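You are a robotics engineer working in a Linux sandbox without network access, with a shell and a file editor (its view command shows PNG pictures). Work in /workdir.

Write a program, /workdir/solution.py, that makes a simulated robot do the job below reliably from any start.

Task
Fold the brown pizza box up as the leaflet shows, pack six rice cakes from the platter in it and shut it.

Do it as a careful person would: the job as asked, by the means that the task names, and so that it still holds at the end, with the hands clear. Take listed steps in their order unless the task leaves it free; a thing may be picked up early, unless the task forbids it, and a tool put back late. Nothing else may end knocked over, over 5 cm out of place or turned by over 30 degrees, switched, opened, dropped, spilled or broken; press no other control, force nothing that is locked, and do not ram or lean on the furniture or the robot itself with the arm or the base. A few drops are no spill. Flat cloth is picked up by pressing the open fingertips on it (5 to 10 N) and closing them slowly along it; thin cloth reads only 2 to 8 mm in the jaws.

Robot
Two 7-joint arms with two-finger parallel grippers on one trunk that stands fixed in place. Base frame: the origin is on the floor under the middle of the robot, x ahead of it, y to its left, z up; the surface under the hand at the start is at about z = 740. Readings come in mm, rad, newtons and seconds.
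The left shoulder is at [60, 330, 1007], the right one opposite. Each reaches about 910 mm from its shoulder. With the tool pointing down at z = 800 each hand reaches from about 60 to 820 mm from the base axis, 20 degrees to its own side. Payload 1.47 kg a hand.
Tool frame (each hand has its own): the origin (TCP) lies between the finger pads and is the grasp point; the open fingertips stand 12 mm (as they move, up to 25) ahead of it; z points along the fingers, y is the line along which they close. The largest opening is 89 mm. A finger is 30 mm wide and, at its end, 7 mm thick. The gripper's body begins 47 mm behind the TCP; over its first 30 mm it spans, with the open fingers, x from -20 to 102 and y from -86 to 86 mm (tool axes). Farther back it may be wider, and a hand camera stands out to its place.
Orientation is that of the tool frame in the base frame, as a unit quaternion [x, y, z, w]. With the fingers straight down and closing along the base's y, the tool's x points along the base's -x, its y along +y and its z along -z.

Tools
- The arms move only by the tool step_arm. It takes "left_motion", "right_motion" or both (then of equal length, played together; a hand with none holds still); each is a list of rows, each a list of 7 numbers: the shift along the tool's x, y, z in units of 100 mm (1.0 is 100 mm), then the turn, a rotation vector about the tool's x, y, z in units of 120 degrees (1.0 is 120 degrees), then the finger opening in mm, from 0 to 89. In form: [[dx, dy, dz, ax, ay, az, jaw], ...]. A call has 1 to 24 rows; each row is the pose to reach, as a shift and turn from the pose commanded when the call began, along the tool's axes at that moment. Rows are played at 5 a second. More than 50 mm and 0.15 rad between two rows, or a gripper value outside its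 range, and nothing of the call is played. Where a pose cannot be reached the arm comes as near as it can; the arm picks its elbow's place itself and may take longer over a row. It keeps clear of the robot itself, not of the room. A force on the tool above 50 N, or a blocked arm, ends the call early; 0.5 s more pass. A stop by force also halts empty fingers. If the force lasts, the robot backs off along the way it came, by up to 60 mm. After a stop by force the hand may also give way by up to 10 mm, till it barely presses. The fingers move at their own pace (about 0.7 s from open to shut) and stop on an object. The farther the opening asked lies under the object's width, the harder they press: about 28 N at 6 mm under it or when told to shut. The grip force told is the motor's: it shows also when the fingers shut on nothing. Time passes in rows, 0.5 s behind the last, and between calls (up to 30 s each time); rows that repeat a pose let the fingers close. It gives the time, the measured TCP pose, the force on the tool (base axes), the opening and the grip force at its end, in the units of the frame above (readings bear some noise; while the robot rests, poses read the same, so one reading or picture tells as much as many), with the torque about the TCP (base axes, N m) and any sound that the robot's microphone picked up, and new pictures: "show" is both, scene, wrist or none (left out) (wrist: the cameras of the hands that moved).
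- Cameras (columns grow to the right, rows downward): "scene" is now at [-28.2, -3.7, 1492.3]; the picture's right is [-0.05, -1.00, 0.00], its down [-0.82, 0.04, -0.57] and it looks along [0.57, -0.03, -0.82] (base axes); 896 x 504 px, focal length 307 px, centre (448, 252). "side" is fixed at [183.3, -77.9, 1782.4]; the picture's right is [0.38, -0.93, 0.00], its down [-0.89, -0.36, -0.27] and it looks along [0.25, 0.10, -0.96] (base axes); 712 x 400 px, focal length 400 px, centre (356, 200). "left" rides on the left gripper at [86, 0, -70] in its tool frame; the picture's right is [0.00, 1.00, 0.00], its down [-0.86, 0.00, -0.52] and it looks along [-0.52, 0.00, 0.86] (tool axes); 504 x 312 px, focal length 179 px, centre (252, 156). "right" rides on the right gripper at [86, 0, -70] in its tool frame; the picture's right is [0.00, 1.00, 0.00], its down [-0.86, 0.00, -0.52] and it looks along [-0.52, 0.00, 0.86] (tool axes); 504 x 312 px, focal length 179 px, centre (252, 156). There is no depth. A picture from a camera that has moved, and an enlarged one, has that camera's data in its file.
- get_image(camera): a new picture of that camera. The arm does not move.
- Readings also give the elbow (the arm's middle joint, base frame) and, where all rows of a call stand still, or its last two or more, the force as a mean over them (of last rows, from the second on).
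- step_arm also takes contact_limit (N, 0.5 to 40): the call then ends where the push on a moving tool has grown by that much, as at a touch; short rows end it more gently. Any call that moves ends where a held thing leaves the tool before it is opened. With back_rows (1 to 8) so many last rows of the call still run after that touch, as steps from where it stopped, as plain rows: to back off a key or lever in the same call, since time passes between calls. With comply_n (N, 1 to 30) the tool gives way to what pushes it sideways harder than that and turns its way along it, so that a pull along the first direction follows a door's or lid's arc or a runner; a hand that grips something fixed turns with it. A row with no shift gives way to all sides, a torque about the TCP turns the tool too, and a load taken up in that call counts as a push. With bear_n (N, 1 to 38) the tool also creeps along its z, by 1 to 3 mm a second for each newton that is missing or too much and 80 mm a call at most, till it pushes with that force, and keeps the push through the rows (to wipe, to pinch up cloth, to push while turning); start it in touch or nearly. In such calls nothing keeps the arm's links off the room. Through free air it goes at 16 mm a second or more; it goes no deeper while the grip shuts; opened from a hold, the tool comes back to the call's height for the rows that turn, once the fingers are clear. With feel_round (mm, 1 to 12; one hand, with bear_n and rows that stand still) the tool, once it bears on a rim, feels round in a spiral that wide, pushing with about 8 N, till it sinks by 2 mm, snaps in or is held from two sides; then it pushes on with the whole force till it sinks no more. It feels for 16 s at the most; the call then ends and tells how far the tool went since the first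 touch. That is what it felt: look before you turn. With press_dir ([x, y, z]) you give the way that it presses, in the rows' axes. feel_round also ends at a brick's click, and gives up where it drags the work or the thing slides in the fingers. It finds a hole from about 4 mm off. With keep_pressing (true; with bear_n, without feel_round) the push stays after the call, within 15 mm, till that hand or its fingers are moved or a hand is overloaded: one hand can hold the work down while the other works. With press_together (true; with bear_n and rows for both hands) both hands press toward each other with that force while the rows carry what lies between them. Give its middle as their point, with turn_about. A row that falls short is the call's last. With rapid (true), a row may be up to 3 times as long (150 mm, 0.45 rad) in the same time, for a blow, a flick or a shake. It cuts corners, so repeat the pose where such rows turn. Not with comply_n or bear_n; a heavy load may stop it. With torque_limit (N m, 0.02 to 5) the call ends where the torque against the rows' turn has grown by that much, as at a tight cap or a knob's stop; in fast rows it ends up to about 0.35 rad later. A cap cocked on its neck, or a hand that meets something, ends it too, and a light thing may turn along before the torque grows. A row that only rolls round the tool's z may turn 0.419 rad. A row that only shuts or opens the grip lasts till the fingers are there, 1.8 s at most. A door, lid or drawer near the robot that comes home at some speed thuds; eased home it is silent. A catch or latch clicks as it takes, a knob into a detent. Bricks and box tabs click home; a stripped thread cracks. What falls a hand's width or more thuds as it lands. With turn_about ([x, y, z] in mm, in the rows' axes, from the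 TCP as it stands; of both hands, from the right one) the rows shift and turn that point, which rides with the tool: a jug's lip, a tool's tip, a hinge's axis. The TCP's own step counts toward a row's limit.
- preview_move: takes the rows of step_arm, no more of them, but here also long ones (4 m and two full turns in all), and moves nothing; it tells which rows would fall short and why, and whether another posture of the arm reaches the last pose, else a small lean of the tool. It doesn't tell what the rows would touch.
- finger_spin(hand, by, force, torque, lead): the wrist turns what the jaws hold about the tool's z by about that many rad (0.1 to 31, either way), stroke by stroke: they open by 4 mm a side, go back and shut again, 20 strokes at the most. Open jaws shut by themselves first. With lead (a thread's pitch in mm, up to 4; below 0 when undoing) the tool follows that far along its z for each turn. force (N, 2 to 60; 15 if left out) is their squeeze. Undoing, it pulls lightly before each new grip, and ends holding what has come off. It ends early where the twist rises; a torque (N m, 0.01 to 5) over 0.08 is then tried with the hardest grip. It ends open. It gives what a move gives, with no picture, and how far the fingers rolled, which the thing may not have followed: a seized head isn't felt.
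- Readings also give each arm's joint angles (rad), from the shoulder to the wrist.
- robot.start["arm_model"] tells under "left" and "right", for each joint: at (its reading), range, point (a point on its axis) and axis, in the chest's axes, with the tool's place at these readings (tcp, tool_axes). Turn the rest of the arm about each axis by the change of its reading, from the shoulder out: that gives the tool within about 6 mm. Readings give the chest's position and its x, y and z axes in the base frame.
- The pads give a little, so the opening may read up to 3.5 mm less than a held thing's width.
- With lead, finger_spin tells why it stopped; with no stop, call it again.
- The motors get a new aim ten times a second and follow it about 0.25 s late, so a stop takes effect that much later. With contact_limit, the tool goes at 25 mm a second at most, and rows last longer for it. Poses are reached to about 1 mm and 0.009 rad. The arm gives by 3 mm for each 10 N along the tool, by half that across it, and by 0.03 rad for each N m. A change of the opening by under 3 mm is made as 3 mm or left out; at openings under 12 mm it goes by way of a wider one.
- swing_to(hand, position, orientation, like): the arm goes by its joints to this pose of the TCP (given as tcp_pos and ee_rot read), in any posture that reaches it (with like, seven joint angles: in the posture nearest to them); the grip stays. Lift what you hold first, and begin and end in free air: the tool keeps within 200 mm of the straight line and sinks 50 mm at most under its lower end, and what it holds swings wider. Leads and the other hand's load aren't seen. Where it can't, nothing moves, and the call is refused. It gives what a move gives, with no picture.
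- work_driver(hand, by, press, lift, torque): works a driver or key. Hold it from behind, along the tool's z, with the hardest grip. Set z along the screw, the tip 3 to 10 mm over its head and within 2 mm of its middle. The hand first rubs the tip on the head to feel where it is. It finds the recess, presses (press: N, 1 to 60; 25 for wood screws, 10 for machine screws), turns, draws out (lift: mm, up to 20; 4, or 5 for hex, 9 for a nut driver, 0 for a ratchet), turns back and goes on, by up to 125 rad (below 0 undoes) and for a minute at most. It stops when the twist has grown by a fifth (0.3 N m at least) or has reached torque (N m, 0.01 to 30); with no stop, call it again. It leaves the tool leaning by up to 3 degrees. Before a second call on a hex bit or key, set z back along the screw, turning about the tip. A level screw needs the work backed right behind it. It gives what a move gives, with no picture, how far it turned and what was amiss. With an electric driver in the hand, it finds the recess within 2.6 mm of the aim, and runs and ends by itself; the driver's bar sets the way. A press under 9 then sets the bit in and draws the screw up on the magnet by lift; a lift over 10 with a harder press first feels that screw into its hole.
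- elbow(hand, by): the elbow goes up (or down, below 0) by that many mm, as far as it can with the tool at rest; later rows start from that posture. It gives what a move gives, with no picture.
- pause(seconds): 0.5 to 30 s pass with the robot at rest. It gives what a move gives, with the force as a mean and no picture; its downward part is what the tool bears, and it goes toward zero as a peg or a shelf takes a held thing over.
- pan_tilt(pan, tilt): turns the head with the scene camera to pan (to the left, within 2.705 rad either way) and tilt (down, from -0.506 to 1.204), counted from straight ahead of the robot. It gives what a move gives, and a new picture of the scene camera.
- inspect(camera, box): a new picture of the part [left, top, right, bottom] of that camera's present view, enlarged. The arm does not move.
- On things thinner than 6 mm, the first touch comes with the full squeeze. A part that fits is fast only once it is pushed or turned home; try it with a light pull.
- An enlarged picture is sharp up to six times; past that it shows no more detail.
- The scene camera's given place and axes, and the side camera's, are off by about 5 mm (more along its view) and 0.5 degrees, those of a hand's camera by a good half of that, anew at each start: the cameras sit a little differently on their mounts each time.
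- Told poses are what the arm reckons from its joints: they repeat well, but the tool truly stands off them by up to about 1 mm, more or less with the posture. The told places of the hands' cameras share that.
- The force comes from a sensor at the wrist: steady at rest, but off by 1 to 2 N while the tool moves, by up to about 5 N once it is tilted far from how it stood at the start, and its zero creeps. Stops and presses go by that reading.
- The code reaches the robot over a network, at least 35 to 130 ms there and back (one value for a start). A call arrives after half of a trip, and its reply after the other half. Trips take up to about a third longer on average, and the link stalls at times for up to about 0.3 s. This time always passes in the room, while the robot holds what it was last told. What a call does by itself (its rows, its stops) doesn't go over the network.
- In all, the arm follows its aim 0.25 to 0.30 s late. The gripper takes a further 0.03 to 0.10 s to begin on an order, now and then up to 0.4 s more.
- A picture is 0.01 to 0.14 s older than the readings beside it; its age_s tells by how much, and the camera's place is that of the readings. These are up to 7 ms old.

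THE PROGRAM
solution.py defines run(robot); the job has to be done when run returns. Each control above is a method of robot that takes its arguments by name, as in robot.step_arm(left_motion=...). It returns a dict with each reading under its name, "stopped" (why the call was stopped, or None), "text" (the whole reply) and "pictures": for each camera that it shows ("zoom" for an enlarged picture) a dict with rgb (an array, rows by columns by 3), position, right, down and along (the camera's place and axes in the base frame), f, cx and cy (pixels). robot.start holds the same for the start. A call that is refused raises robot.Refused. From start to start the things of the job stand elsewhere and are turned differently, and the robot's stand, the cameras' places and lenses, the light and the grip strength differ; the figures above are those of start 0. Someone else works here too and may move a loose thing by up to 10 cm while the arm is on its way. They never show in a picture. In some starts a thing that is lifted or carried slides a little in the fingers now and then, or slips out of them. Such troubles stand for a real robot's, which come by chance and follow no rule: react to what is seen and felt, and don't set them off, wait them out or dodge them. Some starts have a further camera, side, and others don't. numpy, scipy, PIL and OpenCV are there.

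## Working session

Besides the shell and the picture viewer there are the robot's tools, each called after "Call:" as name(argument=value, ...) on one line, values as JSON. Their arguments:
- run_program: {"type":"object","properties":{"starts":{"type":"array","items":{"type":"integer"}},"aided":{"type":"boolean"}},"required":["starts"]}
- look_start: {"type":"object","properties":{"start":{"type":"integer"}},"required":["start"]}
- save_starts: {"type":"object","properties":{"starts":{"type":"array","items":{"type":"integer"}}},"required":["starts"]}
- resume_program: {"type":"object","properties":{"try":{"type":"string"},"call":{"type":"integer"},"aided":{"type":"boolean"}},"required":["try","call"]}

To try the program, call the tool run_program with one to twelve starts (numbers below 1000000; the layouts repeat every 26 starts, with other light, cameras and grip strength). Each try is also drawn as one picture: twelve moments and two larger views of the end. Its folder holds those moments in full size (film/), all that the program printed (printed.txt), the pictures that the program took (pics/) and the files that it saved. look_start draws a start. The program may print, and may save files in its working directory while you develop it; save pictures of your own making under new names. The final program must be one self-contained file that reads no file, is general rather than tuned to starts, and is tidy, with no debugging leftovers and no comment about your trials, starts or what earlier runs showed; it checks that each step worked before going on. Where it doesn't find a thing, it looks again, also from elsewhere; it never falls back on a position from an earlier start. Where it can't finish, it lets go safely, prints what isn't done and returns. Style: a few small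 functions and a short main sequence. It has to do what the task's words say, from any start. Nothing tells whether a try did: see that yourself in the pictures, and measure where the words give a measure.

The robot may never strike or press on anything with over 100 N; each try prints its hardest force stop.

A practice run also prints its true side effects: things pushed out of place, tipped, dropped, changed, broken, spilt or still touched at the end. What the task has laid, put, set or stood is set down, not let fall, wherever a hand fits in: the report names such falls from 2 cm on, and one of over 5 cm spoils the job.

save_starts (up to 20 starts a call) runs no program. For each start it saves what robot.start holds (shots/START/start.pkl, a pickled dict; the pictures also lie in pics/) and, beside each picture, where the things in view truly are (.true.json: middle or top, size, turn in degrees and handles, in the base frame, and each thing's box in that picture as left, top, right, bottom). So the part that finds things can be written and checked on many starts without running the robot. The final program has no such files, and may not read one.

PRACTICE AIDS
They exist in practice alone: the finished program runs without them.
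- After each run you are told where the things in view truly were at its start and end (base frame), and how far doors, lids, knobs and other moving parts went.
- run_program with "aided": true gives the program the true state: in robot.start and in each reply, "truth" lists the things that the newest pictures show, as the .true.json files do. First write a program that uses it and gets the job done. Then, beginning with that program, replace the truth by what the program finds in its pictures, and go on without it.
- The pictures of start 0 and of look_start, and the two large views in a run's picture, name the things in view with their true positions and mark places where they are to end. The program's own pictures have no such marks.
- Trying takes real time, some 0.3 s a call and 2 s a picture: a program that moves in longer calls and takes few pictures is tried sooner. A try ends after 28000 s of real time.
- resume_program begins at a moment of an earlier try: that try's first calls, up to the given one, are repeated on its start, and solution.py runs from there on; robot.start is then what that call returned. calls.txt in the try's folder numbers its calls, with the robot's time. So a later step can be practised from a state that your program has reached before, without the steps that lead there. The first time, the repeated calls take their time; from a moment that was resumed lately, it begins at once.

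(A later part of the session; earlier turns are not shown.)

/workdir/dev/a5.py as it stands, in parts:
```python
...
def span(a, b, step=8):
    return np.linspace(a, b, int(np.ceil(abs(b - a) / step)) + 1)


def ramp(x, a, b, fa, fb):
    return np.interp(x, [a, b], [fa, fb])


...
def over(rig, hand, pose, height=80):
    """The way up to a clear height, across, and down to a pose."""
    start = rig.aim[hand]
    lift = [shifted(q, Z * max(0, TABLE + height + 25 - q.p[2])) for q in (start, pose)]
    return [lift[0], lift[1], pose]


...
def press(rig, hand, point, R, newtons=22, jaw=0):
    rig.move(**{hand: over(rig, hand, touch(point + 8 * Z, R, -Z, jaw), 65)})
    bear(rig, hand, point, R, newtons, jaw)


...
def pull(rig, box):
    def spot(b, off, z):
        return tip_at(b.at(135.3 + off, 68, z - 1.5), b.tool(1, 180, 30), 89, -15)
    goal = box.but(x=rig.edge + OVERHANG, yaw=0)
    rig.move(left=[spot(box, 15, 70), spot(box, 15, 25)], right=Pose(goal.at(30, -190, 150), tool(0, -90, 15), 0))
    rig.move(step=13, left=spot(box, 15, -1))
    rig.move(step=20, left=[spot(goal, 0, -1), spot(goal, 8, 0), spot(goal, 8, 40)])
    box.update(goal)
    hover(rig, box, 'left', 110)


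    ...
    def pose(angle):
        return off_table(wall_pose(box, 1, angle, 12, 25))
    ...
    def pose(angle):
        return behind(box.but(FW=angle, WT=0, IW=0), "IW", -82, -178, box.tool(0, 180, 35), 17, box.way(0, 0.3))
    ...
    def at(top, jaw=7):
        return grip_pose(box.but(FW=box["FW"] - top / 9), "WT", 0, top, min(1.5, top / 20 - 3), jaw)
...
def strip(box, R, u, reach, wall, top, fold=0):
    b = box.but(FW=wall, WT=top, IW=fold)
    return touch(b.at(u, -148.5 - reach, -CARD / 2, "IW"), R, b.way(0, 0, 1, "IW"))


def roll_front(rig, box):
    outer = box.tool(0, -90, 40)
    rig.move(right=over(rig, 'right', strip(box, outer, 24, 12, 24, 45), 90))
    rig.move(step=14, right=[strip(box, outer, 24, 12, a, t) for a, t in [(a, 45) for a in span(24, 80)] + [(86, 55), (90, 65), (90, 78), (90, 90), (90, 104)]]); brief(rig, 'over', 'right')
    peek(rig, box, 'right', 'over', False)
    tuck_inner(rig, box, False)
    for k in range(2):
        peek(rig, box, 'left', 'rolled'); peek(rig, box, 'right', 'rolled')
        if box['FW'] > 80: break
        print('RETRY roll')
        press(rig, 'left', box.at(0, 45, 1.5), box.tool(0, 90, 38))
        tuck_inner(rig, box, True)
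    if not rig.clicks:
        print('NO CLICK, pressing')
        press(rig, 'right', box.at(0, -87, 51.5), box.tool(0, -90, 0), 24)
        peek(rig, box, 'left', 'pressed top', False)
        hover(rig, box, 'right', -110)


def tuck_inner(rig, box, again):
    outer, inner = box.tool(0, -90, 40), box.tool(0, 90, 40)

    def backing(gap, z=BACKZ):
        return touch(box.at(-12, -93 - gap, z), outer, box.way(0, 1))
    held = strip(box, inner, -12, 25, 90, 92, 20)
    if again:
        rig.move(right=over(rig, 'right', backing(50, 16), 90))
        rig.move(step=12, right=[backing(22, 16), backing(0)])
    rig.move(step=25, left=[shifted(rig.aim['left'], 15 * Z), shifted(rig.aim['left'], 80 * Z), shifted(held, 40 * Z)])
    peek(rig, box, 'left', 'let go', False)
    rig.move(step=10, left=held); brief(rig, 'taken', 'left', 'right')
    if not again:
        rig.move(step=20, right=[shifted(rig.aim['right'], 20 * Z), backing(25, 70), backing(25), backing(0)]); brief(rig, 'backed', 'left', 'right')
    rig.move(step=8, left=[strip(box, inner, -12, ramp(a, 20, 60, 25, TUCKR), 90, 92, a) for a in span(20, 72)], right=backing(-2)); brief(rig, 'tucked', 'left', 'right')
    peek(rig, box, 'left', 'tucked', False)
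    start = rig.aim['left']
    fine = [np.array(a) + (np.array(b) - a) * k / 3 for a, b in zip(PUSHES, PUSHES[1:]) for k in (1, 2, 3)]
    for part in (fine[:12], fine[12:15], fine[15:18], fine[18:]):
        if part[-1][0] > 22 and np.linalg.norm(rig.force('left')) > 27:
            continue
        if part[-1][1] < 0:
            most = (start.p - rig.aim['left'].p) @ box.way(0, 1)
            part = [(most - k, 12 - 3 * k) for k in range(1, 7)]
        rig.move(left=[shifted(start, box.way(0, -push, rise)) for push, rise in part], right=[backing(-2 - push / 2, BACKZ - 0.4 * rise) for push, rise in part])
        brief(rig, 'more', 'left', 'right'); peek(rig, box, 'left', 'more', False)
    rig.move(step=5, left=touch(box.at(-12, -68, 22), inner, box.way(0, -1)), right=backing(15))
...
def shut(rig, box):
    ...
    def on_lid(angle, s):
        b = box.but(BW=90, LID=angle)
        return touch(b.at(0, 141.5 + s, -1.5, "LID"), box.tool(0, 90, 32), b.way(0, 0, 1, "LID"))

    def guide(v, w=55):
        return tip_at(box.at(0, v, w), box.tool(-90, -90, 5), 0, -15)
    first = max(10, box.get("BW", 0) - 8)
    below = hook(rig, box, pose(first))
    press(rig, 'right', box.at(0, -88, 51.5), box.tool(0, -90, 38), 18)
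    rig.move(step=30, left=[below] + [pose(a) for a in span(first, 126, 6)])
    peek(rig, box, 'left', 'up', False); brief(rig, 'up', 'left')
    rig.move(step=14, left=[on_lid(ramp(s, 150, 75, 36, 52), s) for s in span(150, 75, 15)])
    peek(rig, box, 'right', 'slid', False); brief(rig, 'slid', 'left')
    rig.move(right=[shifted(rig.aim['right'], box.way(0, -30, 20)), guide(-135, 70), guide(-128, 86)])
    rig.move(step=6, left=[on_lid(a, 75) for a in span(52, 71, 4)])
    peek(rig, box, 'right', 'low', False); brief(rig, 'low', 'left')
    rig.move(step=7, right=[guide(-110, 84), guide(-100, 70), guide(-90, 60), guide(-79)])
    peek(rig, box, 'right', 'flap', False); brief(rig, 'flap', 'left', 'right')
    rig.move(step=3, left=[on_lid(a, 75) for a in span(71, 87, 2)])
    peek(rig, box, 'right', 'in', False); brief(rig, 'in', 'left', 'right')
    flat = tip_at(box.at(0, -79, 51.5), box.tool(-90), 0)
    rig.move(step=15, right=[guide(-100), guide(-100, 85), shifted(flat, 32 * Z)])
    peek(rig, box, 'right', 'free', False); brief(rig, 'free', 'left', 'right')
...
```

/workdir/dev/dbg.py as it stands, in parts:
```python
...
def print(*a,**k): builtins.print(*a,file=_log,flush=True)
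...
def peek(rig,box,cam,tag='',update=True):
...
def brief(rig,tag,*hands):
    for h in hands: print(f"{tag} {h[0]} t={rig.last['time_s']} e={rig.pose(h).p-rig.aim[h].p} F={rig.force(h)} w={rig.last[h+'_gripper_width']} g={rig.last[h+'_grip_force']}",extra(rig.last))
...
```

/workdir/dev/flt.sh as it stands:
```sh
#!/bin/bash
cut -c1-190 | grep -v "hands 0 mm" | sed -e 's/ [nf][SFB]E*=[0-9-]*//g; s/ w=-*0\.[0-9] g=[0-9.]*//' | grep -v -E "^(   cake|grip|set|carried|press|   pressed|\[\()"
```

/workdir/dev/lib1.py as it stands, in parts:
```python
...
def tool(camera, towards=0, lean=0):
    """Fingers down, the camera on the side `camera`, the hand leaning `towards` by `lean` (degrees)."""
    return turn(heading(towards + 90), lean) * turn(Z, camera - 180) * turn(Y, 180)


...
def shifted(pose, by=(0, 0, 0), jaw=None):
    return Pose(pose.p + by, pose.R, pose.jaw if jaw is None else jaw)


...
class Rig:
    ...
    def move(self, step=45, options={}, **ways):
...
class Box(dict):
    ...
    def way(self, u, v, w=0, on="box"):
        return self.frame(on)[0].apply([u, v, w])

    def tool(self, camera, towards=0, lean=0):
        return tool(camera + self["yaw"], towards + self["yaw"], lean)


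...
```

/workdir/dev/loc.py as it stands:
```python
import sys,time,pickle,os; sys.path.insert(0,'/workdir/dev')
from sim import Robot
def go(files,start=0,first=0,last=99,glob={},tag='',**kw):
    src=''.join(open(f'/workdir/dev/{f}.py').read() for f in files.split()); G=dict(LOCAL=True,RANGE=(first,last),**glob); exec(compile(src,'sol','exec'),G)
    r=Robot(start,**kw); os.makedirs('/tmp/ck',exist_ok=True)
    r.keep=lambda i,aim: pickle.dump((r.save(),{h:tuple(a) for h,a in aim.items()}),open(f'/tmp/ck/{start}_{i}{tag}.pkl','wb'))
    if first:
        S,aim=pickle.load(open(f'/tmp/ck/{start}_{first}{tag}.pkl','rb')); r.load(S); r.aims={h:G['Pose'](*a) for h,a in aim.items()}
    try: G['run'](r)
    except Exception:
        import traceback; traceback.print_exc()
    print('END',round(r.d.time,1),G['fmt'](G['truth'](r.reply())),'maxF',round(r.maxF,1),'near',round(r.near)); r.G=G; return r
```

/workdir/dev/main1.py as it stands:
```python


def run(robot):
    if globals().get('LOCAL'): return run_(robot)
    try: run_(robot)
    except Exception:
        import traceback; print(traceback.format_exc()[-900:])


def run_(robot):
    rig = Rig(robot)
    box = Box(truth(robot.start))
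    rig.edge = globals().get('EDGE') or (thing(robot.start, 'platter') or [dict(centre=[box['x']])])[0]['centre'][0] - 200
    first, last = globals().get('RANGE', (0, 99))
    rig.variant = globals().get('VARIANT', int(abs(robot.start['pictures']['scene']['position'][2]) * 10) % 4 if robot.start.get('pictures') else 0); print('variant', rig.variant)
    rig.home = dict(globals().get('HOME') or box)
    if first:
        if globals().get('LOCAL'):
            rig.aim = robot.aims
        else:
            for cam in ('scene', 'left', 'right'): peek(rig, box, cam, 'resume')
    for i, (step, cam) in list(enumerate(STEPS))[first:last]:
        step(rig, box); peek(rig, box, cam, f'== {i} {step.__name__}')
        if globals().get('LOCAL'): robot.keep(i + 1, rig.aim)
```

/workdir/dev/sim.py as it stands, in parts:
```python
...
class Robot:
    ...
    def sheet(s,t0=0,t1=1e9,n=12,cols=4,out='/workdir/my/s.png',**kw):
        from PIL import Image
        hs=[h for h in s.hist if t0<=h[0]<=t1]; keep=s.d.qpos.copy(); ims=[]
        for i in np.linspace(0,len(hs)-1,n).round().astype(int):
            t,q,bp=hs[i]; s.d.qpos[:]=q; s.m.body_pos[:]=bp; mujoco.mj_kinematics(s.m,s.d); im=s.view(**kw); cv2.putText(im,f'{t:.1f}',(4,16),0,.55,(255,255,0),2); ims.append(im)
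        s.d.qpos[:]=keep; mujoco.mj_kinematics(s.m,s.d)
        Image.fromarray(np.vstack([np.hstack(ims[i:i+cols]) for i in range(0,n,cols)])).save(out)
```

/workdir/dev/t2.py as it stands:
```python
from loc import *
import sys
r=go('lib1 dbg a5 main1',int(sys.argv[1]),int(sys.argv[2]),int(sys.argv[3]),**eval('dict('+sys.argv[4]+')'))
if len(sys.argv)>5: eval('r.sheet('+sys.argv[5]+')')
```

View /workdir/my/s.png

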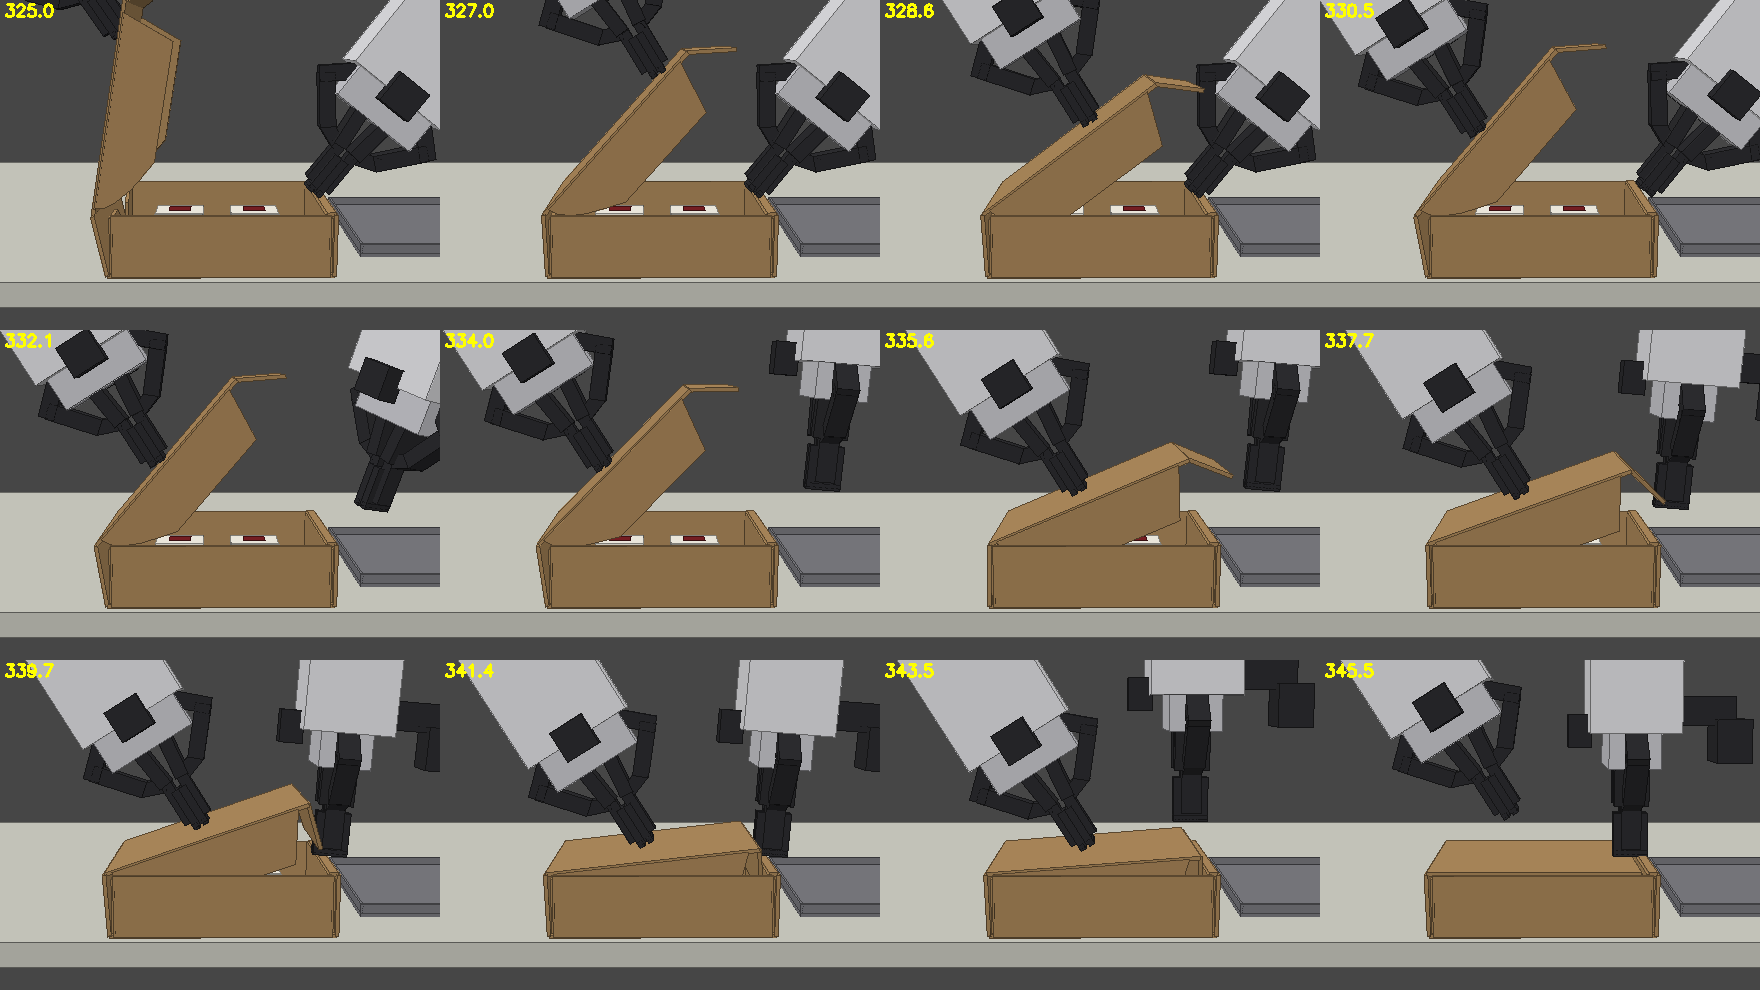

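```bash
cd /workdir/dev; python3 - <<'E'
a=open('a5.py').read()
old=a[a.index("    rig.move(step=30, left=[below] + [pose(a) for a in span(first, 126, 6)])"):a.index("    rig.move(step=6, left=[on_lid(a, 75) for a in span(52, 71, 4)])")]
new='''    rig.move(step=30, left=[below] + [pose(a) for a in span(first, 116, 6)])
    peek(rig, box, 'left', 'up', False); brief(rig, 'up', 'left')
    rig.move(right=[shifted(rig.aim['right'], box.way(0, -40, 25)), guide(-160, 80)])
    rig.move(step=14, left=[pose(122)] + [on_lid(ramp(s, 150, 75, 33, 50), s) for s in span(150, 75, 15)], right=guide(-135, 86))
    peek(rig, box, 'right', 'slid', False); brief(rig, 'slid', 'left')
'''
a=a.replace(old,new)
open('a5.py','w').write(a)
E
(python3 t2.py 1 9 99 "" 2>&1 | ./flt.sh | grep -E "^(more|   more|SOUND|   rolled|   flap|   in|   free|   home|   later|END|  \[sim|Trace|SHORT)" > /tmp/o1) & python3 t2.py 2 0 99 "cake_kg=.03,mu=.7,wt=1.2" 2>&1 | ./flt.sh | grep -E "^(more|   more|SOUND|   rolled|   flap|   slid|   low|   in|   free|   home|   later|END|  \[sim|Trace|SHORT)" | tail -32; wait; cat /tmp/o1
```

```text
  [sim 34.7] hands 20 mm apart: leftk1 rightcam
  [sim 43.5] hands 20 mm apart: leftk1 rightcam
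  [sim 151.8] hands 19 mm apart: leftt1 rightc0
  [sim 159.0] hands 19 mm apart: leftc1 rightt0
  [sim 159.2] hands 18 mm apart: leftc1 rightt0
more l t=161.5 e=[-0.8 11.9 -3.8] F=[-1.9 28.8 -9.5] 
more r t=161.5 e=[  0.8 -11.9   3.7] F=[  1.9 -29.1   9. ] 
   more t=161.5: x=504 y=117 yaw=3.7 FW=90 WT=59 IW=121
  [sim 162.0] hands 10 mm apart: leftc1 rightt0
more l t=163.3 e=[-0.5  7.5  4.9] F=[-1.2 18.8 11.7] 
more r t=163.3 e=[ 0.5 -7.8 -3.9] F=[  1.2 -19.1  -9.9] 
   more t=163.3: x=504 y=118 yaw=3.7 FW=91 WT=71 IW=109
   rolled t=169.4: x=502 y=149 yaw=3.6 FW=52 WT=37 IW=65
   rolled t=169.4: x=502 y=149 yaw=3.6 FW=52 WT=37 IW=65
SHORT/STOP ['left'] force on left [array([-0.3,  4.8, 44.8]), array([ 0. , -0.7, -0. ])] 
Traceback (most recent call last):
END 181.8 x=501 y=172 yaw=3.4 FW=62 WT=45 IW=77 maxF 59.4 near 0
  [sim 152.2] hands 11 mm apart: leftt1 rightp0
  [sim 153.5] hands 6 mm apart: leftp1 rightp0
  [sim 159.1] hands 19 mm apart: leftc1 rightt0
more l t=161.0 e=[-0.8 12.2 -3.5] F=[-2.  30.4 -7.4] 
more r t=161.0 e=[  0.8 -12.1   3.7] F=[  2.1 -31.8   8.1] 
   more t=161.0: x=454 y=118 yaw=3.8 FW=89 WT=78 IW=102
SOUND 162.9 ['sound: click']
more l t=162.9 e=[-0.5  7.5  3.5] F=[-1.2 18.7  8.4] ['sound: click']
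more r t=162.9 e=[ 0.5 -7.9 -2.7] F=[  1.3 -19.9  -6.7] ['sound: click']
   more t=162.9: x=454 y=118 yaw=3.8 FW=91 WT=91 IW=90
   rolled t=169.0: x=454 y=119 yaw=3.8 FW=89 WT=88 IW=91
   rolled t=169.0: x=454 y=119 yaw=3.8 FW=89 WT=88 IW=91
  [sim 197.8] leftpalm touches FL 0.3 N
   flap t=338.6: x=499 y=-12 yaw=0.3 FW=89 WT=88 IW=91 BW=86 LID=74 nW=93 fW=93 FL=98
   in t=341.0: x=499 y=-11 yaw=0.3 FW=89 WT=88 IW=91 BW=87 LID=85 nW=92 fW=93 FL=100
   free t=343.1: x=499 y=-11 yaw=0.3 FW=89 WT=89 IW=91 BW=88 LID=88 nW=93 fW=93 FL=90
   home t=350.1: x=499 y=-11 yaw=0.3 FW=89 WT=92 IW=88 BW=88 LID=92 nW=93 fW=93 FL=86
   later t=357.4: x=499 y=-11 yaw=0.3 FW=89 WT=88 IW=91 BW=88 LID=92 nW=93 fW=93 FL=87
   later t=367.5: x=499 y=-11 yaw=0.3 FW=89 WT=88 IW=92 BW=88 LID=91 nW=93 fW=93 FL=87
   later t=387.5: x=499 y=-11 yaw=0.3 FW=89 WT=88 IW=92 BW=88 LID=90 nW=93 fW=93 FL=88
END 387.7 x=499 y=-11 yaw=0.3 FW=89 WT=88 IW=92 BW=88 LID=90 nW=93 fW=93 FL=88 maxF 32.4 near 0
```

```bash
cd /workdir/dev; python3 - <<'E'
a=open('a5.py').read()
old=a[a.index("def roll_front"):a.index("    if not rig.clicks:\n        print('NO CLICK")]
new='''def roll_front(rig, box):
    for k in range(3):
        outer = box.tool(0, -90, 40)
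        rig.move(right=over(rig, 'right', strip(box, outer, 24, 12, 24, 45), 90))
        rig.move(step=14, right=[strip(box, outer, 24, 12, a, t) for a, t in [(a, 45) for a in span(24, 80)] + [(86, 55), (90, 65), (90, 78), (90, 90), (90, 104)]]); brief(rig, 'over', 'right')
        peek(rig, box, 'right', 'over', False)
        tuck_inner(rig, box, k == 0 and globals().get('WEAK', rig.variant == 3))
        peek(rig, box, 'right', 'rolled')
        if box['FW'] > 80: break
        print('RETRY roll')
        press(rig, 'left', box.at(0, 45, 1.5), box.tool(0, 90, 38))
        peek(rig, box, 'right', 'again')
'''
a=a.replace(old,new)
a=a.replace("def tuck_inner(rig, box, again):","def tuck_inner(rig, box, weak):")
a=a.replace("""    if again:
        rig.move(right=over(rig, 'right', backing(50, 16), 90))
        rig.move(step=12, right=[backing(22, 16), backing(0)])
""","")
a=a.replace("    if not again:\n        rig.move(step=20","    rig.move(step=20")
a=a.replace("    for part in (fine[:12], fine[12:15], fine[15:18], fine[18:]):","    for part in (fine[:12], fine[12:15], fine[15:18], fine[18:]) if not weak else [fine[:5]]:")
open('a5.py','w').write(a)
E
cat > t4.py <<'E'
from loc import *
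import sys
r=go('lib1 dbg a5 main1',int(sys.argv[1]),int(sys.argv[2]),int(sys.argv[3]),glob=eval('dict('+sys.argv[4]+')'),**eval('dict('+sys.argv[5]+')'))
if len(sys.argv)>6: eval('r.sheet('+sys.argv[6]+')')
E
python3 t4.py 1 9 10 "WEAK=1" "iwmax=112" "165,195,12,4,az=180,el=12,dist=700,at=[450,70,790],f=1000" 2>&1 | ./flt.sh
```

```text
variant 0
over r t=149.4 e=[ 0.2 -2.6  7.9] F=[ 0.4 -6.1 19.4] 
   over t=149.4: x=454 y=117 yaw=3.8 FW=92 WT=72 IW=11
   let go t=151.8: x=454 y=117 yaw=3.8 FW=91 WT=79 IW=11
  [sim 152.2] hands 11 mm apart: leftt1 rightp0
taken l t=153.3 e=[ 0.  -0.3  3.6] F=[ 0.  -0.7  8.8] 
taken r t=153.3 e=[-0.  -0.1  2.7] F=[ 0.  -0.1  6.6] 
  [sim 153.5] hands 6 mm apart: leftp1 rightp0
backed l t=155.6 e=[0.  0.3 3.2] F=[-0.1  0.8  8. ] 
backed r t=155.6 e=[ 0.  -0.3  0.1] F=[ 0.1 -0.6  0.1] 
tucked l t=158.0 e=[-0.3  3.9  3.5] F=[-0.6  9.7  8.4] 
tucked r t=158.0 e=[ 0.2 -2.   0.1] F=[ 0.3 -5.1  0.2] 
   tucked t=158.0: x=454 y=118 yaw=3.8 FW=89 WT=98 IW=60 BW=2
  [sim 159.1] hands 19 mm apart: leftc1 rightt0
more l t=159.6 e=[-0.5  7.7 -1. ] F=[-1.3 19.2 -2.3] 
more r t=159.6 e=[ 0.5 -7.6  1.9] F=[  1.3 -19.1   4.7] 
   more t=159.6: x=454 y=117 yaw=3.8 FW=88 WT=81 IW=85
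   rolled t=165.5: x=454 y=115 yaw=3.6 FW=51 WT=52 IW=43
RETRY roll
   again t=168.9: x=454 y=115 yaw=3.6 FW=51 WT=52 IW=43 BW=2
over r t=174.3 e=[ 0.  -0.1  2.8] F=[ 0.  -0.2  7. ] 
   over t=174.3: x=454 y=115 yaw=3.6 FW=65 WT=65 IW=55 BW=2
   let go t=176.8: x=454 y=115 yaw=3.6 FW=65 WT=65 IW=55
  [sim 177.1] hands 12 mm apart: leftt1 rightp0
taken l t=178.2 e=[-0.1  0.8  5. ] F=[-0.1  2.2 12.4] 
taken r t=178.2 e=[-0.1  0.8  1.6] F=[-0.1  2.2  3.8] 
backed l t=180.6 e=[-0.2  2.7  2.9] F=[-0.4  6.9  7.4] 
backed r t=180.6 e=[ 0.2 -4.5 -0.1] F=[  0.6 -10.7  -0.4] 
tucked l t=182.9 e=[-0.2  2.7  2.3] F=[-0.4  6.8  5.6] 
tucked r t=182.9 e=[ 0.  -1.4 -0. ] F=[ 0.2 -3.7 -0. ] 
   tucked t=182.9: x=454 y=117 yaw=3.6 FW=88 WT=88 IW=74 BW=2
  [sim 183.9] hands 19 mm apart: leftc1 rightt0
more l t=186.0 e=[-0.8 12.2 -3.5] F=[-1.9 30.6 -7.3] 
more r t=186.0 e=[  0.7 -12.1   3.7] F=[  2. -32.   8.] 
   more t=186.0: x=454 y=117 yaw=3.6 FW=89 WT=78 IW=102 BW=2
  [sim 186.3] hands 10 mm apart: leftc1 rightt0
SOUND 187.8 ['sound: click']
more l t=187.8 e=[-0.5  7.5  3.5] F=[-1.2 18.5  8.2] ['sound: click']
more r t=187.8 e=[ 0.5 -7.9 -2.7] F=[  1.2 -19.4  -6.7] ['sound: click']
   more t=187.8: x=454 y=117 yaw=3.6 FW=91 WT=91 IW=90
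   rolled t=193.9: x=454 y=117 yaw=3.6 FW=89 WT=88 IW=91
   == 9 roll_front t=193.9: x=454 y=117 yaw=3.6 FW=89 WT=88 IW=91
END 194.1 x=454 y=117 yaw=3.6 FW=89 WT=88 IW=91 maxF 31.8 near 0
```

```bash
cd /workdir; cat dev/lib1.py dev/dbg.py dev/a5.py dev/main1.py > solution.py; python3 -c "import solution"; rm -f log.txt
```

```text
(no output)
```

Call:
run_program(starts=[0,7,8,9,10,12,14,28,37,42,43,51], aided=true)

```text
start 0: the program ran to its end; ended at 471 s after 381 calls; force stops 0; side effects: none; picture: runs/025_start0/film.png
truly, at the start (base frame, mm): brown pizza box middle [463.0, 117.0, 741.0], turned 0.0 degrees; rice cake middle [500.0, -242.0, 758.0], turned -94.0 degrees; brown pizza box inside top [463.0, 118.0, 743.0], turned 0.0 degrees; rice cake middle [500.0, -168.0, 758.0], turned -94.0 degrees; rice cake middle [575.0, -168.0, 758.0], turned -89.0 degrees; rice cake middle [425.0, -242.0, 758.0], turned -87.0 degrees; rice cake middle [575.0, -242.0, 758.0], turned -89.0 degrees; rice cake middle [425.0, -168.0, 758.0], turned -87.0 degrees; brown pizza box left side middle [352.0, 117.0, 741.0], turned to 0.0 degrees (shut 90.0, open 0.0); platter middle [500.0, -205.0, 746.0], turned -90.0 degrees; brown pizza box left front ear middle [352.0, -1.0, 741.0], turned to -0.0 degrees (shut 90.0, open 0.0); brown pizza box front wall middle [463.0, 0.0, 741.0], turned to -0.0 degrees (shut 90.0, open 0.0); brown pizza box wall top middle [463.0, -29.0, 741.0], turned to -0.0 degrees (shut 90.0, open 0.0); brown pizza box inner wall middle [463.0, -56.0, 741.0], turned to 0.0 degrees (shut 90.0, open 0.0); brown pizza box left back ear middle [352.0, 233.0, 741.0], turned to 0.0 degrees (shut 90.0, open 0.0);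 brown pizza box back wall middle [463.0, 233.0, 741.0], turned to -0.0 degrees (shut 90.0, open 0.0)
truly, at the end (base frame, mm): brown pizza box middle [401.0, -14.0, 741.0], turned 0.0 degrees; rice cake middle [352.0, 25.0, 757.0], turned -90.0 degrees; brown pizza box inside top [401.0, -12.0, 743.0], turned 0.0 degrees; rice cake middle [351.0, -44.0, 757.0], turned -91.0 degrees; rice cake middle [401.0, 25.0, 757.0], turned -90.0 degrees; rice cake middle [401.0, -45.0, 757.0], turned -90.0 degrees; rice cake middle [450.0, 25.0, 757.0], turned -90.0 degrees; rice cake middle [450.0, -44.0, 757.0], turned -90.0 degrees; brown pizza box wall top middle [401.0, -102.0, 792.0], turned to 86.5 degrees (shut 90.0, open 0.0); brown pizza box front wall middle [401.0, -106.0, 767.0], turned to 89.5 degrees (shut 90.0, open 0.0); brown pizza box right front ear middle [458.0, -102.0, 767.0], turned to 89.6 degrees (shut 90.0, open 0.0); brown pizza box inner wall middle [401.0, -99.0, 767.0], turned to 93.2 degrees (shut 90.0, open 0.0); brown pizza box lid flap middle [401.0, -94.0, 769.0], turned to 86.1 degrees (shut 90.0, open 0.0); platter middle [500.0, -205.0, 746.0], turned -90.0 degrees; brown pizza box left front ear middle [343.0, -102.0, 767.0], turned to 89.6 degrees (shut 90.0, open 0.0); brown pizza box back wall middle [401.0, 79.0, 767.0], turned to 87.5 degrees (shut 90.0, open 0.0)
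truly, parts that move: brown pizza box left side turns from 90 (shut) to 0 (open) degrees: 0 at the start, 0 to 146.9 on the way, 88.9 at the end; brown pizza box left front ear turns from 90 (shut) to 0 (open) degrees: -0 at the start, -28.6 to 171.3 on the way, 89.6 at the end; brown pizza box front wall turns from 90 (shut) to 0 (open) degrees: -0 at the start, -0 to 90.8 on the way, 89.5 at the end; brown pizza box wall top turns from 90 (shut) to 0 (open) degrees: -0 at the start, -0 to 98.4 on the way, 86.5 at the end; brown pizza box inner wall turns from 90 (shut) to 0 (open) degrees: 0 at the start, 0 to 108.9 on the way, 93.2 at the end; brown pizza box left back ear turns from 90 (shut) to 0 (open) degrees: 0 at the start, -28.5 to 172 on the way, 93.7 at the end; brown pizza box back wall turns from 90 (shut) to 0 (open) degrees: -0 at the start, -0.1 to 90.6 on the way, 87.5 at the end; brown pizza box lid turns from 90 (shut) to 0 (open) degrees: 0 at the start, -1.6 to 93 on the way, 93 at the end

start 7: the program ran to its end; ended at 515 s after 404 calls; force stops 0; side effects: none; picture: runs/025_start7/film.png
truly, at the start (base frame, mm): brown pizza box middle [500.0, 116.0, 741.0], turned 0.0 degrees; rice cake middle [425.0, -168.0, 758.0], turned -87.0 degrees; brown pizza box inside top [500.0, 118.0, 743.0], turned 0.0 degrees; rice cake middle [575.0, -168.0, 758.0], turned -89.0 degrees; rice cake middle [500.0, -168.0, 758.0], turned -94.0 degrees; rice cake middle [575.0, -242.0, 758.0], turned -89.0 degrees; rice cake middle [425.0, -242.0, 758.0], turned -87.0 degrees; rice cake middle [500.0, -242.0, 758.0], turned -94.0 degrees; brown pizza box front wall middle [500.0, 0.0, 741.0], turned to -0.0 degrees (shut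 90.0, open 0.0); brown pizza box left side middle [388.0, 116.0, 741.0], turned to 0.0 degrees (shut 90.0, open 0.0); brown pizza box left front ear middle [388.0, -1.0, 741.0], turned to -0.0 degrees (shut 90.0, open 0.0); brown pizza box wall top middle [500.0, -29.0, 741.0], turned to -0.0 degrees (shut 90.0, open 0.0); brown pizza box inner wall middle [500.0, -57.0, 741.0], turned to 0.0 degrees (shut 90.0, open 0.0); brown pizza box right side middle [612.0, 116.0, 741.0], turned to 0.0 degrees (shut 90.0, open 0.0); brown pizza box right front ear middle [612.0, -1.0, 741.0], turned to -0.0 degrees (shut 90.0, open 0.0); brown pizza box back wall middle [500.0, 233.0, 741.0], turned to -0.0 degrees (shut 90.0, open 0.0)
truly, at the end (base frame, mm): brown pizza box middle [401.0, 13.0, 741.0], turned 0.0 degrees; rice cake middle [352.0, 52.0, 757.0], turned -90.0 degrees; brown pizza box inside top [401.0, 14.0, 743.0], turned 0.0 degrees; rice cake middle [352.0, -18.0, 757.0], turned -90.0 degrees; rice cake middle [401.0, 51.0, 757.0], turned -90.0 degrees; rice cake middle [401.0, -19.0, 757.0], turned -90.0 degrees; rice cake middle [575.0, -170.0, 758.0], turned -89.0 degrees; rice cake middle [575.0, -242.0, 758.0], turned -89.0 degrees; brown pizza box wall top middle [401.0, -76.0, 792.0], turned to 86.7 degrees (shut 90.0, open 0.0); brown pizza box lid flap middle [401.0, -66.0, 799.0], turned to 91.4 degrees (shut 90.0, open 0.0); brown pizza box front wall middle [401.0, -79.0, 767.0], turned to 89.4 degrees (shut 90.0, open 0.0); brown pizza box right front ear middle [459.0, -76.0, 767.0], turned to 89.6 degrees (shut 90.0, open 0.0); brown pizza box inner wall middle [401.0, -72.0, 767.0], turned to 92.5 degrees (shut 90.0, open 0.0); platter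 middle [500.0, -205.0, 746.0], turned -90.0 degrees; brown pizza box back wall middle [401.0, 106.0, 767.0], turned to 86.7 degrees (shut 90.0, open 0.0); brown pizza box right back ear middle [460.0, 101.0, 767.0], turned to 89.3 degrees (shut 90.0, open 0.0)
truly, parts that move: brown pizza box front wall turns from 90 (shut) to 0 (open) degrees: -0 at the start, -0 to 90.8 on the way, 89.4 at the end; brown pizza box left side turns from 90 (shut) to 0 (open) degrees: 0 at the start, 0 to 146.7 on the way, 88.9 at the end; brown pizza box left front ear turns from 90 (shut) to 0 (open) degrees: -0 at the start, -27.9 to 172 on the way, 89.6 at the end; brown pizza box wall top turns from 90 (shut) to 0 (open) degrees: -0 at the start, -0 to 98.1 on the way, 86.7 at the end; brown pizza box inner wall turns from 90 (shut) to 0 (open) degrees: 0 at the start, 0 to 107.3 on the way, 92.5 at the end; brown pizza box right side turns from 90 (shut) to 0 (open) degrees: 0 at the start, 0 to 146.7 on the way, 88.8 at the end; brown pizza box right front ear turns from 90 (shut) to 0 (open) degrees: -0 at the start, -27.9 to 170.7 on the way, 89.6 at the end; brown pizza box back wall turns from 90 (shut) to 0 (open) degrees: -0 at the start, -0.1 to 90.5 on the way, 86.7 at the end

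start 8: the program ran to its end; ended at 438 s after 361 calls; force stops 0; side effects: none; picture: runs/025_start8/film.png
truly, at the start (base frame, mm): brown pizza box middle [600.0, 116.0, 741.0], turned 0.0 degrees; rice cake middle [525.0, -168.0, 758.0], turned -87.0 degrees; brown pizza box inside top [600.0, 118.0, 743.0], turned 0.0 degrees; rice cake middle [600.0, -242.0, 758.0], turned -94.0 degrees; rice cake middle [525.0, -242.0, 758.0], turned -87.0 degrees; rice cake middle [675.0, -242.0, 758.0], turned -89.0 degrees; rice cake middle [675.0, -168.0, 758.0], turned -89.0 degrees; rice cake middle [600.0, -168.0, 758.0], turned -94.0 degrees; brown pizza box left side middle [488.0, 116.0, 741.0], turned to 0.0 degrees (shut 90.0, open 0.0); brown pizza box left front ear middle [488.0, -1.0, 741.0], turned to -0.0 degrees (shut 90.0, open 0.0); brown pizza box front wall middle [600.0, 0.0, 741.0], turned to -0.0 degrees (shut 90.0, open 0.0); brown pizza box wall top middle [600.0, -29.0, 741.0], turned to -0.0 degrees (shut 90.0, open 0.0); brown pizza box left back ear middle [489.0, 233.0, 741.0], turned to 0.0 degrees (shut 90.0, open 0.0); brown pizza box inner wall middle [600.0, -57.0, 741.0], turned to 0.0 degrees (shut 90.0, open 0.0); brown pizza box back wall middle [600.0, 233.0, 741.0], turned to -0.0 degrees (shut 90.0, open 0.0); brown pizza box right side middle [712.0, 116.0, 741.0], turned to 0.0 degrees (shut 90.0, open 0.0)
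truly, at the end (base frame, mm): brown pizza box middle [500.0, -12.0, 741.0], turned 0.0 degrees; rice cake middle [451.0, 26.0, 757.0], turned -90.0 degrees; brown pizza box inside top [500.0, -10.0, 743.0], turned 0.0 degrees; rice cake middle [451.0, -42.0, 757.0], turned -90.0 degrees; rice cake middle [501.0, 26.0, 757.0], turned -90.0 degrees; rice cake middle [500.0, -43.0, 757.0], turned -90.0 degrees; rice cake middle [549.0, 25.0, 757.0], turned -90.0 degrees; rice cake middle [549.0, -44.0, 757.0], turned -90.0 degrees; brown pizza box wall top middle [500.0, -100.0, 792.0], turned to 84.8 degrees (shut 90.0, open 0.0); brown pizza box front wall middle [500.0, -104.0, 767.0], turned to 89.5 degrees (shut 90.0, open 0.0); brown pizza box right front ear middle [557.0, -101.0, 767.0], turned to 89.6 degrees (shut 90.0, open 0.0); brown pizza box lid flap middle [500.0, -93.0, 771.0], turned to 85.9 degrees (shut 90.0, open 0.0); brown pizza box inner wall middle [500.0, -97.0, 767.0], turned to 95.6 degrees (shut 90.0, open 0.0); platter middle [600.0, -205.0, 746.0], turned -90.0 degrees; brown pizza box left front ear middle [442.0, -100.0, 767.0], turned to 89.6 degrees (shut 90.0, open 0.0); brown pizza box back wall middle [500.0, 81.0, 767.0], turned to 87.5 degrees (shut 90.0, open 0.0)
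truly, parts that move: brown pizza box left side turns from 90 (shut) to 0 (open) degrees: 0 at the start, 0 to 145.5 on the way, 88.9 at the end; brown pizza box left front ear turns from 90 (shut) to 0 (open) degrees: -0 at the start, -26 to 169.6 on the way, 89.6 at the end; brown pizza box front wall turns from 90 (shut) to 0 (open) degrees: -0 at the start, -0 to 90.8 on the way, 89.5 at the end; brown pizza box wall top turns from 90 (shut) to 0 (open) degrees: -0 at the start, -0 to 98.4 on the way, 84.8 at the end; brown pizza box left back ear turns from 90 (shut) to 0 (open) degrees: 0 at the start, -26 to 171.7 on the way, 91.3 at the end; brown pizza box inner wall turns from 90 (shut) to 0 (open) degrees: 0 at the start, -0.3 to 107.4 on the way, 95.6 at the end; brown pizza box back wall turns from 90 (shut) to 0 (open) degrees: -0 at the start, -0.1 to 90.5 on the way, 87.5 at the end; brown pizza box right side turns from 90 (shut) to 0 (open) degrees: 0 at the start, 0 to 146.6 on the way, 88.9 at the end

start 9: the program ran to its end; ended at 262 s after 201 calls; force stops 1, the hardest at 60 N; side effects: gift box is still touched; picture: runs/025_start9/film.png
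truly, at the start (base frame, mm): brown pizza box middle [500.0, 116.0, 741.0], turned 0.0 degrees; rice cake middle [500.0, -242.0, 758.0], turned -94.0 degrees; brown pizza box inside top [500.0, 118.0, 743.0], turned 0.0 degrees; rice cake middle [575.0, -168.0, 758.0], turned -89.0 degrees; rice cake middle [500.0, -168.0, 758.0], turned -94.0 degrees; rice cake middle [575.0, -242.0, 758.0], turned -89.0 degrees; rice cake middle [425.0, -168.0, 758.0], turned -87.0 degrees; rice cake middle [425.0, -242.0, 758.0], turned -87.0 degrees; brown pizza box left side middle [388.0, 116.0, 741.0], turned to 0.0 degrees (shut 90.0, open 0.0); brown pizza box front wall middle [500.0, 0.0, 741.0], turned to -0.0 degrees (shut 90.0, open 0.0); brown pizza box left front ear middle [388.0, -1.0, 741.0], turned to -0.0 degrees (shut 90.0, open 0.0); brown pizza box back wall middle [500.0, 233.0, 741.0], turned to -0.0 degrees (shut 90.0, open 0.0); brown pizza box left back ear middle [389.0, 233.0, 741.0], turned to 0.0 degrees (shut 90.0, open 0.0); brown pizza box wall top middle [500.0, -29.0, 741.0], turned to -0.0 degrees (shut 90.0, open 0.0); brown pizza box right side middle [612.0, 116.0, 741.0], turned to 0.0 degrees (shut 90.0, open 0.0); platter middle [500.0, -205.0, 746.0], turned -90.0 degrees
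truly, at the end (base frame, mm): brown pizza box middle [344.0, -6.0, 741.0], turned 2.0 degrees; rice cake middle [500.0, -242.0, 758.0], turned -94.0 degrees; brown pizza box inside top [344.0, -4.0, 743.0], turned 2.0 degrees; rice cake middle [575.0, -168.0, 758.0], turned -89.0 degrees; rice cake middle [500.0, -168.0, 758.0], turned -94.0 degrees; rice cake middle [575.0, -242.0, 758.0], turned -89.0 degrees; rice cake middle [425.0, -168.0, 758.0], turned -87.0 degrees; rice cake middle [425.0, -242.0, 758.0], turned -87.0 degrees; brown pizza box left side middle [257.0, -8.0, 767.0], turned to 88.8 degrees (shut 90.0, open 0.0); brown pizza box right side middle [431.0, -3.0, 767.0], turned to 88.9 degrees (shut 90.0, open 0.0); brown pizza box inner wall middle [347.0, -90.0, 768.0], turned to 97.8 degrees (shut 90.0, open 0.0); brown pizza box right back ear middle [400.0, 85.0, 767.0], turned to 89.2 degrees (shut 90.0, open 0.0); brown pizza box front wall middle [347.0, -97.0, 767.0], turned to 89.5 degrees (shut 90.0, open 0.0); brown pizza box wall top middle [347.0, -94.0, 792.0], turned to 81.3 degrees (shut 90.0, open 0.0); brown pizza box back wall middle [341.0, 111.0, 741.0], turned to -0.0 degrees (shut 90.0, open 0.0); brown pizza box left front ear middle [289.0, -96.0, 767.0], turned to 89.6 degrees (shut 90.0, open 0.0)
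truly, parts that move: brown pizza box left side turns from 90 (shut) to 0 (open) degrees: 0 at the start, 0 to 146.6 on the way, 88.8 at the end; brown pizza box front wall turns from 90 (shut) to 0 (open) degrees: -0 at the start, -0 to 91.6 on the way, 89.5 at the end; brown pizza box left front ear turns from 90 (shut) to 0 (open) degrees: -0 at the start, -27.9 to 172 on the way, 89.6 at the end; brown pizza box back wall turns from 90 (shut) to 0 (open) degrees: -0 at the start, -5.9 to 13.8 on the way, -0 at the end; brown pizza box left back ear turns from 90 (shut) to 0 (open) degrees: 0 at the start, -27.9 to 22.9 on the way, 4.5 at the end; brown pizza box wall top turns from 90 (shut) to 0 (open) degrees: -0 at the start, -0 to 98.3 on the way, 81.3 at the end; brown pizza box right side turns from 90 (shut) to 0 (open) degrees: 0 at the start, -0.1 to 146.5 on the way, 88.9 at the end; brown pizza box lid turns from 90 (shut) to 0 (open) degrees: 0 at the start, 0 to 0.1 on the way, 0 at the end

start 10: the program ran to its end; ended at 387 s after 333 calls; force stops 1, the hardest at 51 N; side effects: gift box roll is still touched; gift box inner is still touched; gift box lid is still touched; gift box flap is still touched; picture: runs/025_start10/film.png
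truly, at the start (base frame, mm): brown pizza box middle [600.0, 116.0, 741.0], turned 0.0 degrees; rice cake middle [600.0, -168.0, 758.0], turned -94.0 degrees; brown pizza box inside top [600.0, 118.0, 743.0], turned 0.0 degrees; rice cake middle [525.0, -168.0, 758.0], turned -87.0 degrees; rice cake middle [675.0, -242.0, 758.0], turned -89.0 degrees; rice cake middle [525.0, -242.0, 758.0], turned -87.0 degrees; rice cake middle [600.0, -242.0, 758.0], turned -94.0 degrees; rice cake middle [675.0, -168.0, 758.0], turned -89.0 degrees; brown pizza box back wall middle [600.0, 233.0, 741.0], turned to -0.0 degrees (shut 90.0, open 0.0); brown pizza box left back ear middle [489.0, 233.0, 741.0], turned to 0.0 degrees (shut 90.0, open 0.0); brown pizza box left side middle [488.0, 116.0, 741.0], turned to 0.0 degrees (shut 90.0, open 0.0); brown pizza box right back ear middle [711.0, 233.0, 741.0], turned to 0.0 degrees (shut 90.0, open 0.0); brown pizza box lid middle [600.0, 345.0, 741.0], turned to 0.0 degrees (shut 90.0, open 0.0); brown pizza box right side middle [712.0, 116.0, 741.0], turned to 0.0 degrees (shut 90.0, open 0.0); brown pizza box left lid wing middle [498.0, 348.0, 741.0], turned to 0.0 degrees (shut 90.0, open 0.0); brown pizza box right lid wing middle [702.0, 348.0, 741.0], turned to 0.0 degrees (shut 90.0, open 0.0)
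truly, at the end (base frame, mm): brown pizza box middle [500.0, -36.0, 741.0], turned 0.0 degrees; rice cake middle [451.0, 3.0, 757.0], turned -90.0 degrees; brown pizza box inside top [500.0, -34.0, 743.0], turned 0.0 degrees; rice cake middle [451.0, -66.0, 757.0], turned -90.0 degrees; rice cake middle [501.0, 2.0, 757.0], turned -90.0 degrees; rice cake middle [498.0, -67.0, 757.0], turned -90.0 degrees; rice cake middle [549.0, 2.0, 757.0], turned -90.0 degrees; rice cake middle [548.0, -66.0, 757.0], turned -90.0 degrees; brown pizza box wall top middle [499.0, -124.0, 792.0], turned to 86.3 degrees (shut 90.0, open 0.0); brown pizza box lid middle [500.0, -18.0, 837.0], turned to 58.2 degrees (shut 90.0, open 0.0); brown pizza box lid flap middle [499.0, -94.0, 861.0], turned to 115.8 degrees (shut 90.0, open 0.0); brown pizza box inner wall middle [499.0, -120.0, 767.0], turned to 92.9 degrees (shut 90.0, open 0.0); brown pizza box front wall middle [499.0, -127.0, 767.0], turned to 89.4 degrees (shut 90.0, open 0.0); brown pizza box right front ear middle [557.0, -124.0, 767.0], turned to 89.6 degrees (shut 90.0, open 0.0); brown pizza box left front ear middle [442.0, -124.0, 767.0], turned to 89.6 degrees (shut 90.0, open 0.0); brown pizza box back wall middle [500.0, 56.0, 767.0], turned to 90.4 degrees (shut 90.0, open 0.0)
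truly, parts that move: brown pizza box back wall turns from 90 (shut) to 0 (open) degrees: -0 at the start, -0.2 to 90.5 on the way, 90.4 at the end; brown pizza box left back ear turns from 90 (shut) to 0 (open) degrees: 0 at the start, -27.9 to 171.7 on the way, 88.9 at the end; brown pizza box left side turns from 90 (shut) to 0 (open) degrees: 0 at the start, 0 to 146.6 on the way, 88.8 at the end; brown pizza box right back ear turns from 90 (shut) to 0 (open) degrees: 0 at the start, -27.9 to 170.6 on the way, 88.8 at the end; brown pizza box lid turns from 90 (shut) to 0 (open) degrees: 0 at the start, -1.6 to 62 on the way, 58.2 at the end; brown pizza box right side turns from 90 (shut) to 0 (open) degrees: 0 at the start, -0.1 to 146.7 on the way, 88.9 at the end; brown pizza box left lid wing turns from 90 (shut) to 0 (open) degrees: 0 at the start, 0 to 168.2 on the way, 92.7 at the end; brown pizza box right lid wing turns from 90 (shut) to 0 (open) degrees: 0 at the start, 0 to 167.8 on the way, 92.6 at the end

start 12: the program ran to its end; ended at 471 s after 360 calls; force stops 0; side effects: none; picture: runs/025_start12/film.png
truly, at the start (base frame, mm): brown pizza box middle [650.0, 116.0, 741.0], turned 0.0 degrees; rice cake middle [575.0, -168.0, 758.0], turned -87.0 degrees; brown pizza box inside top [650.0, 118.0, 743.0], turned 0.0 degrees; rice cake middle [575.0, -242.0, 758.0], turned -87.0 degrees; rice cake middle [650.0, -242.0, 758.0], turned -94.0 degrees; rice cake middle [725.0, -168.0, 758.0], turned -89.0 degrees; rice cake middle [725.0, -242.0, 758.0], turned -89.0 degrees; rice cake middle [650.0, -168.0, 758.0], turned -94.0 degrees; brown pizza box left side middle [538.0, 116.0, 741.0], turned to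 0.0 degrees (shut 90.0, open 0.0); brown pizza box left front ear middle [538.0, -1.0, 741.0], turned to -0.0 degrees (shut 90.0, open 0.0); brown pizza box left back ear middle [539.0, 233.0, 741.0], turned to 0.0 degrees (shut 90.0, open 0.0); platter middle [650.0, -205.0, 746.0], turned -90.0 degrees; brown pizza box front wall middle [650.0, 0.0, 741.0], turned to -0.0 degrees (shut 90.0, open 0.0); brown pizza box wall top middle [650.0, -29.0, 741.0], turned to -0.0 degrees (shut 90.0, open 0.0); brown pizza box inner wall middle [650.0, -57.0, 741.0], turned to 0.0 degrees (shut 90.0, open 0.0); steel cup middle [430.0, -620.0, 779.0], turned 0.0 degrees
truly, at the end (base frame, mm): brown pizza box middle [551.0, -13.0, 741.0], turned -1.0 degrees; rice cake middle [502.0, 25.0, 757.0], turned -91.0 degrees; brown pizza box inside top [551.0, -11.0, 743.0], turned -1.0 degrees; rice cake middle [501.0, -44.0, 757.0], turned -91.0 degrees; rice cake middle [551.0, 25.0, 757.0], turned -91.0 degrees; rice cake middle [550.0, -45.0, 757.0], turned -90.0 degrees; rice cake middle [600.0, 25.0, 757.0], turned -91.0 degrees; rice cake middle [599.0, -44.0, 757.0], turned -91.0 degrees; brown pizza box wall top middle [550.0, -101.0, 792.0], turned to 86.0 degrees (shut 90.0, open 0.0); brown pizza box front wall middle [550.0, -105.0, 767.0], turned to 89.5 degrees (shut 90.0, open 0.0); brown pizza box right front ear middle [608.0, -102.0, 767.0], turned to 89.6 degrees (shut 90.0, open 0.0); brown pizza box lid flap middle [550.0, -94.0, 771.0], turned to 85.9 degrees (shut 90.0, open 0.0); brown pizza box inner wall middle [550.0, -98.0, 767.0], turned to 94.4 degrees (shut 90.0, open 0.0); platter middle [650.0, -205.0, 746.0], turned -90.0 degrees; brown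 pizza box left front ear middle [493.0, -101.0, 767.0], turned to 89.6 degrees (shut 90.0, open 0.0); brown pizza box back wall middle [552.0, 80.0, 767.0], turned to 87.5 degrees (shut 90.0, open 0.0)
truly, parts that move: brown pizza box left side turns from 90 (shut) to 0 (open) degrees: 0 at the start, 0 to 145.8 on the way, 88.9 at the end; brown pizza box left front ear turns from 90 (shut) to 0 (open) degrees: -0 at the start, -27 to 172 on the way, 89.6 at the end; brown pizza box left back ear turns from 90 (shut) to 0 (open) degrees: 0 at the start, -26.9 to 172 on the way, 96.7 at the end; brown pizza box front wall turns from 90 (shut) to 0 (open) degrees: -0 at the start, -0 to 90.7 on the way, 89.5 at the end; brown pizza box wall top turns from 90 (shut) to 0 (open) degrees: -0 at the start, -0 to 98.4 on the way, 86 at the end; brown pizza box inner wall turns from 90 (shut) to 0 (open) degrees: 0 at the start, -0.3 to 106.8 on the way, 94.4 at the end; brown pizza box lid turns from 90 (shut) to 0 (open) degrees: 0 at the start, -2.3 to 92.5 on the way, 92.4 at the end; brown pizza box left lid wing turns from 90 (shut) to 0 (open) degrees: 0 at the start, 0 to 169.4 on the way, 93.4 at the end

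start 14: the program ran to its end; ended at 459 s after 359 calls; force stops 0; side effects: none; picture: runs/025_start14/film.png
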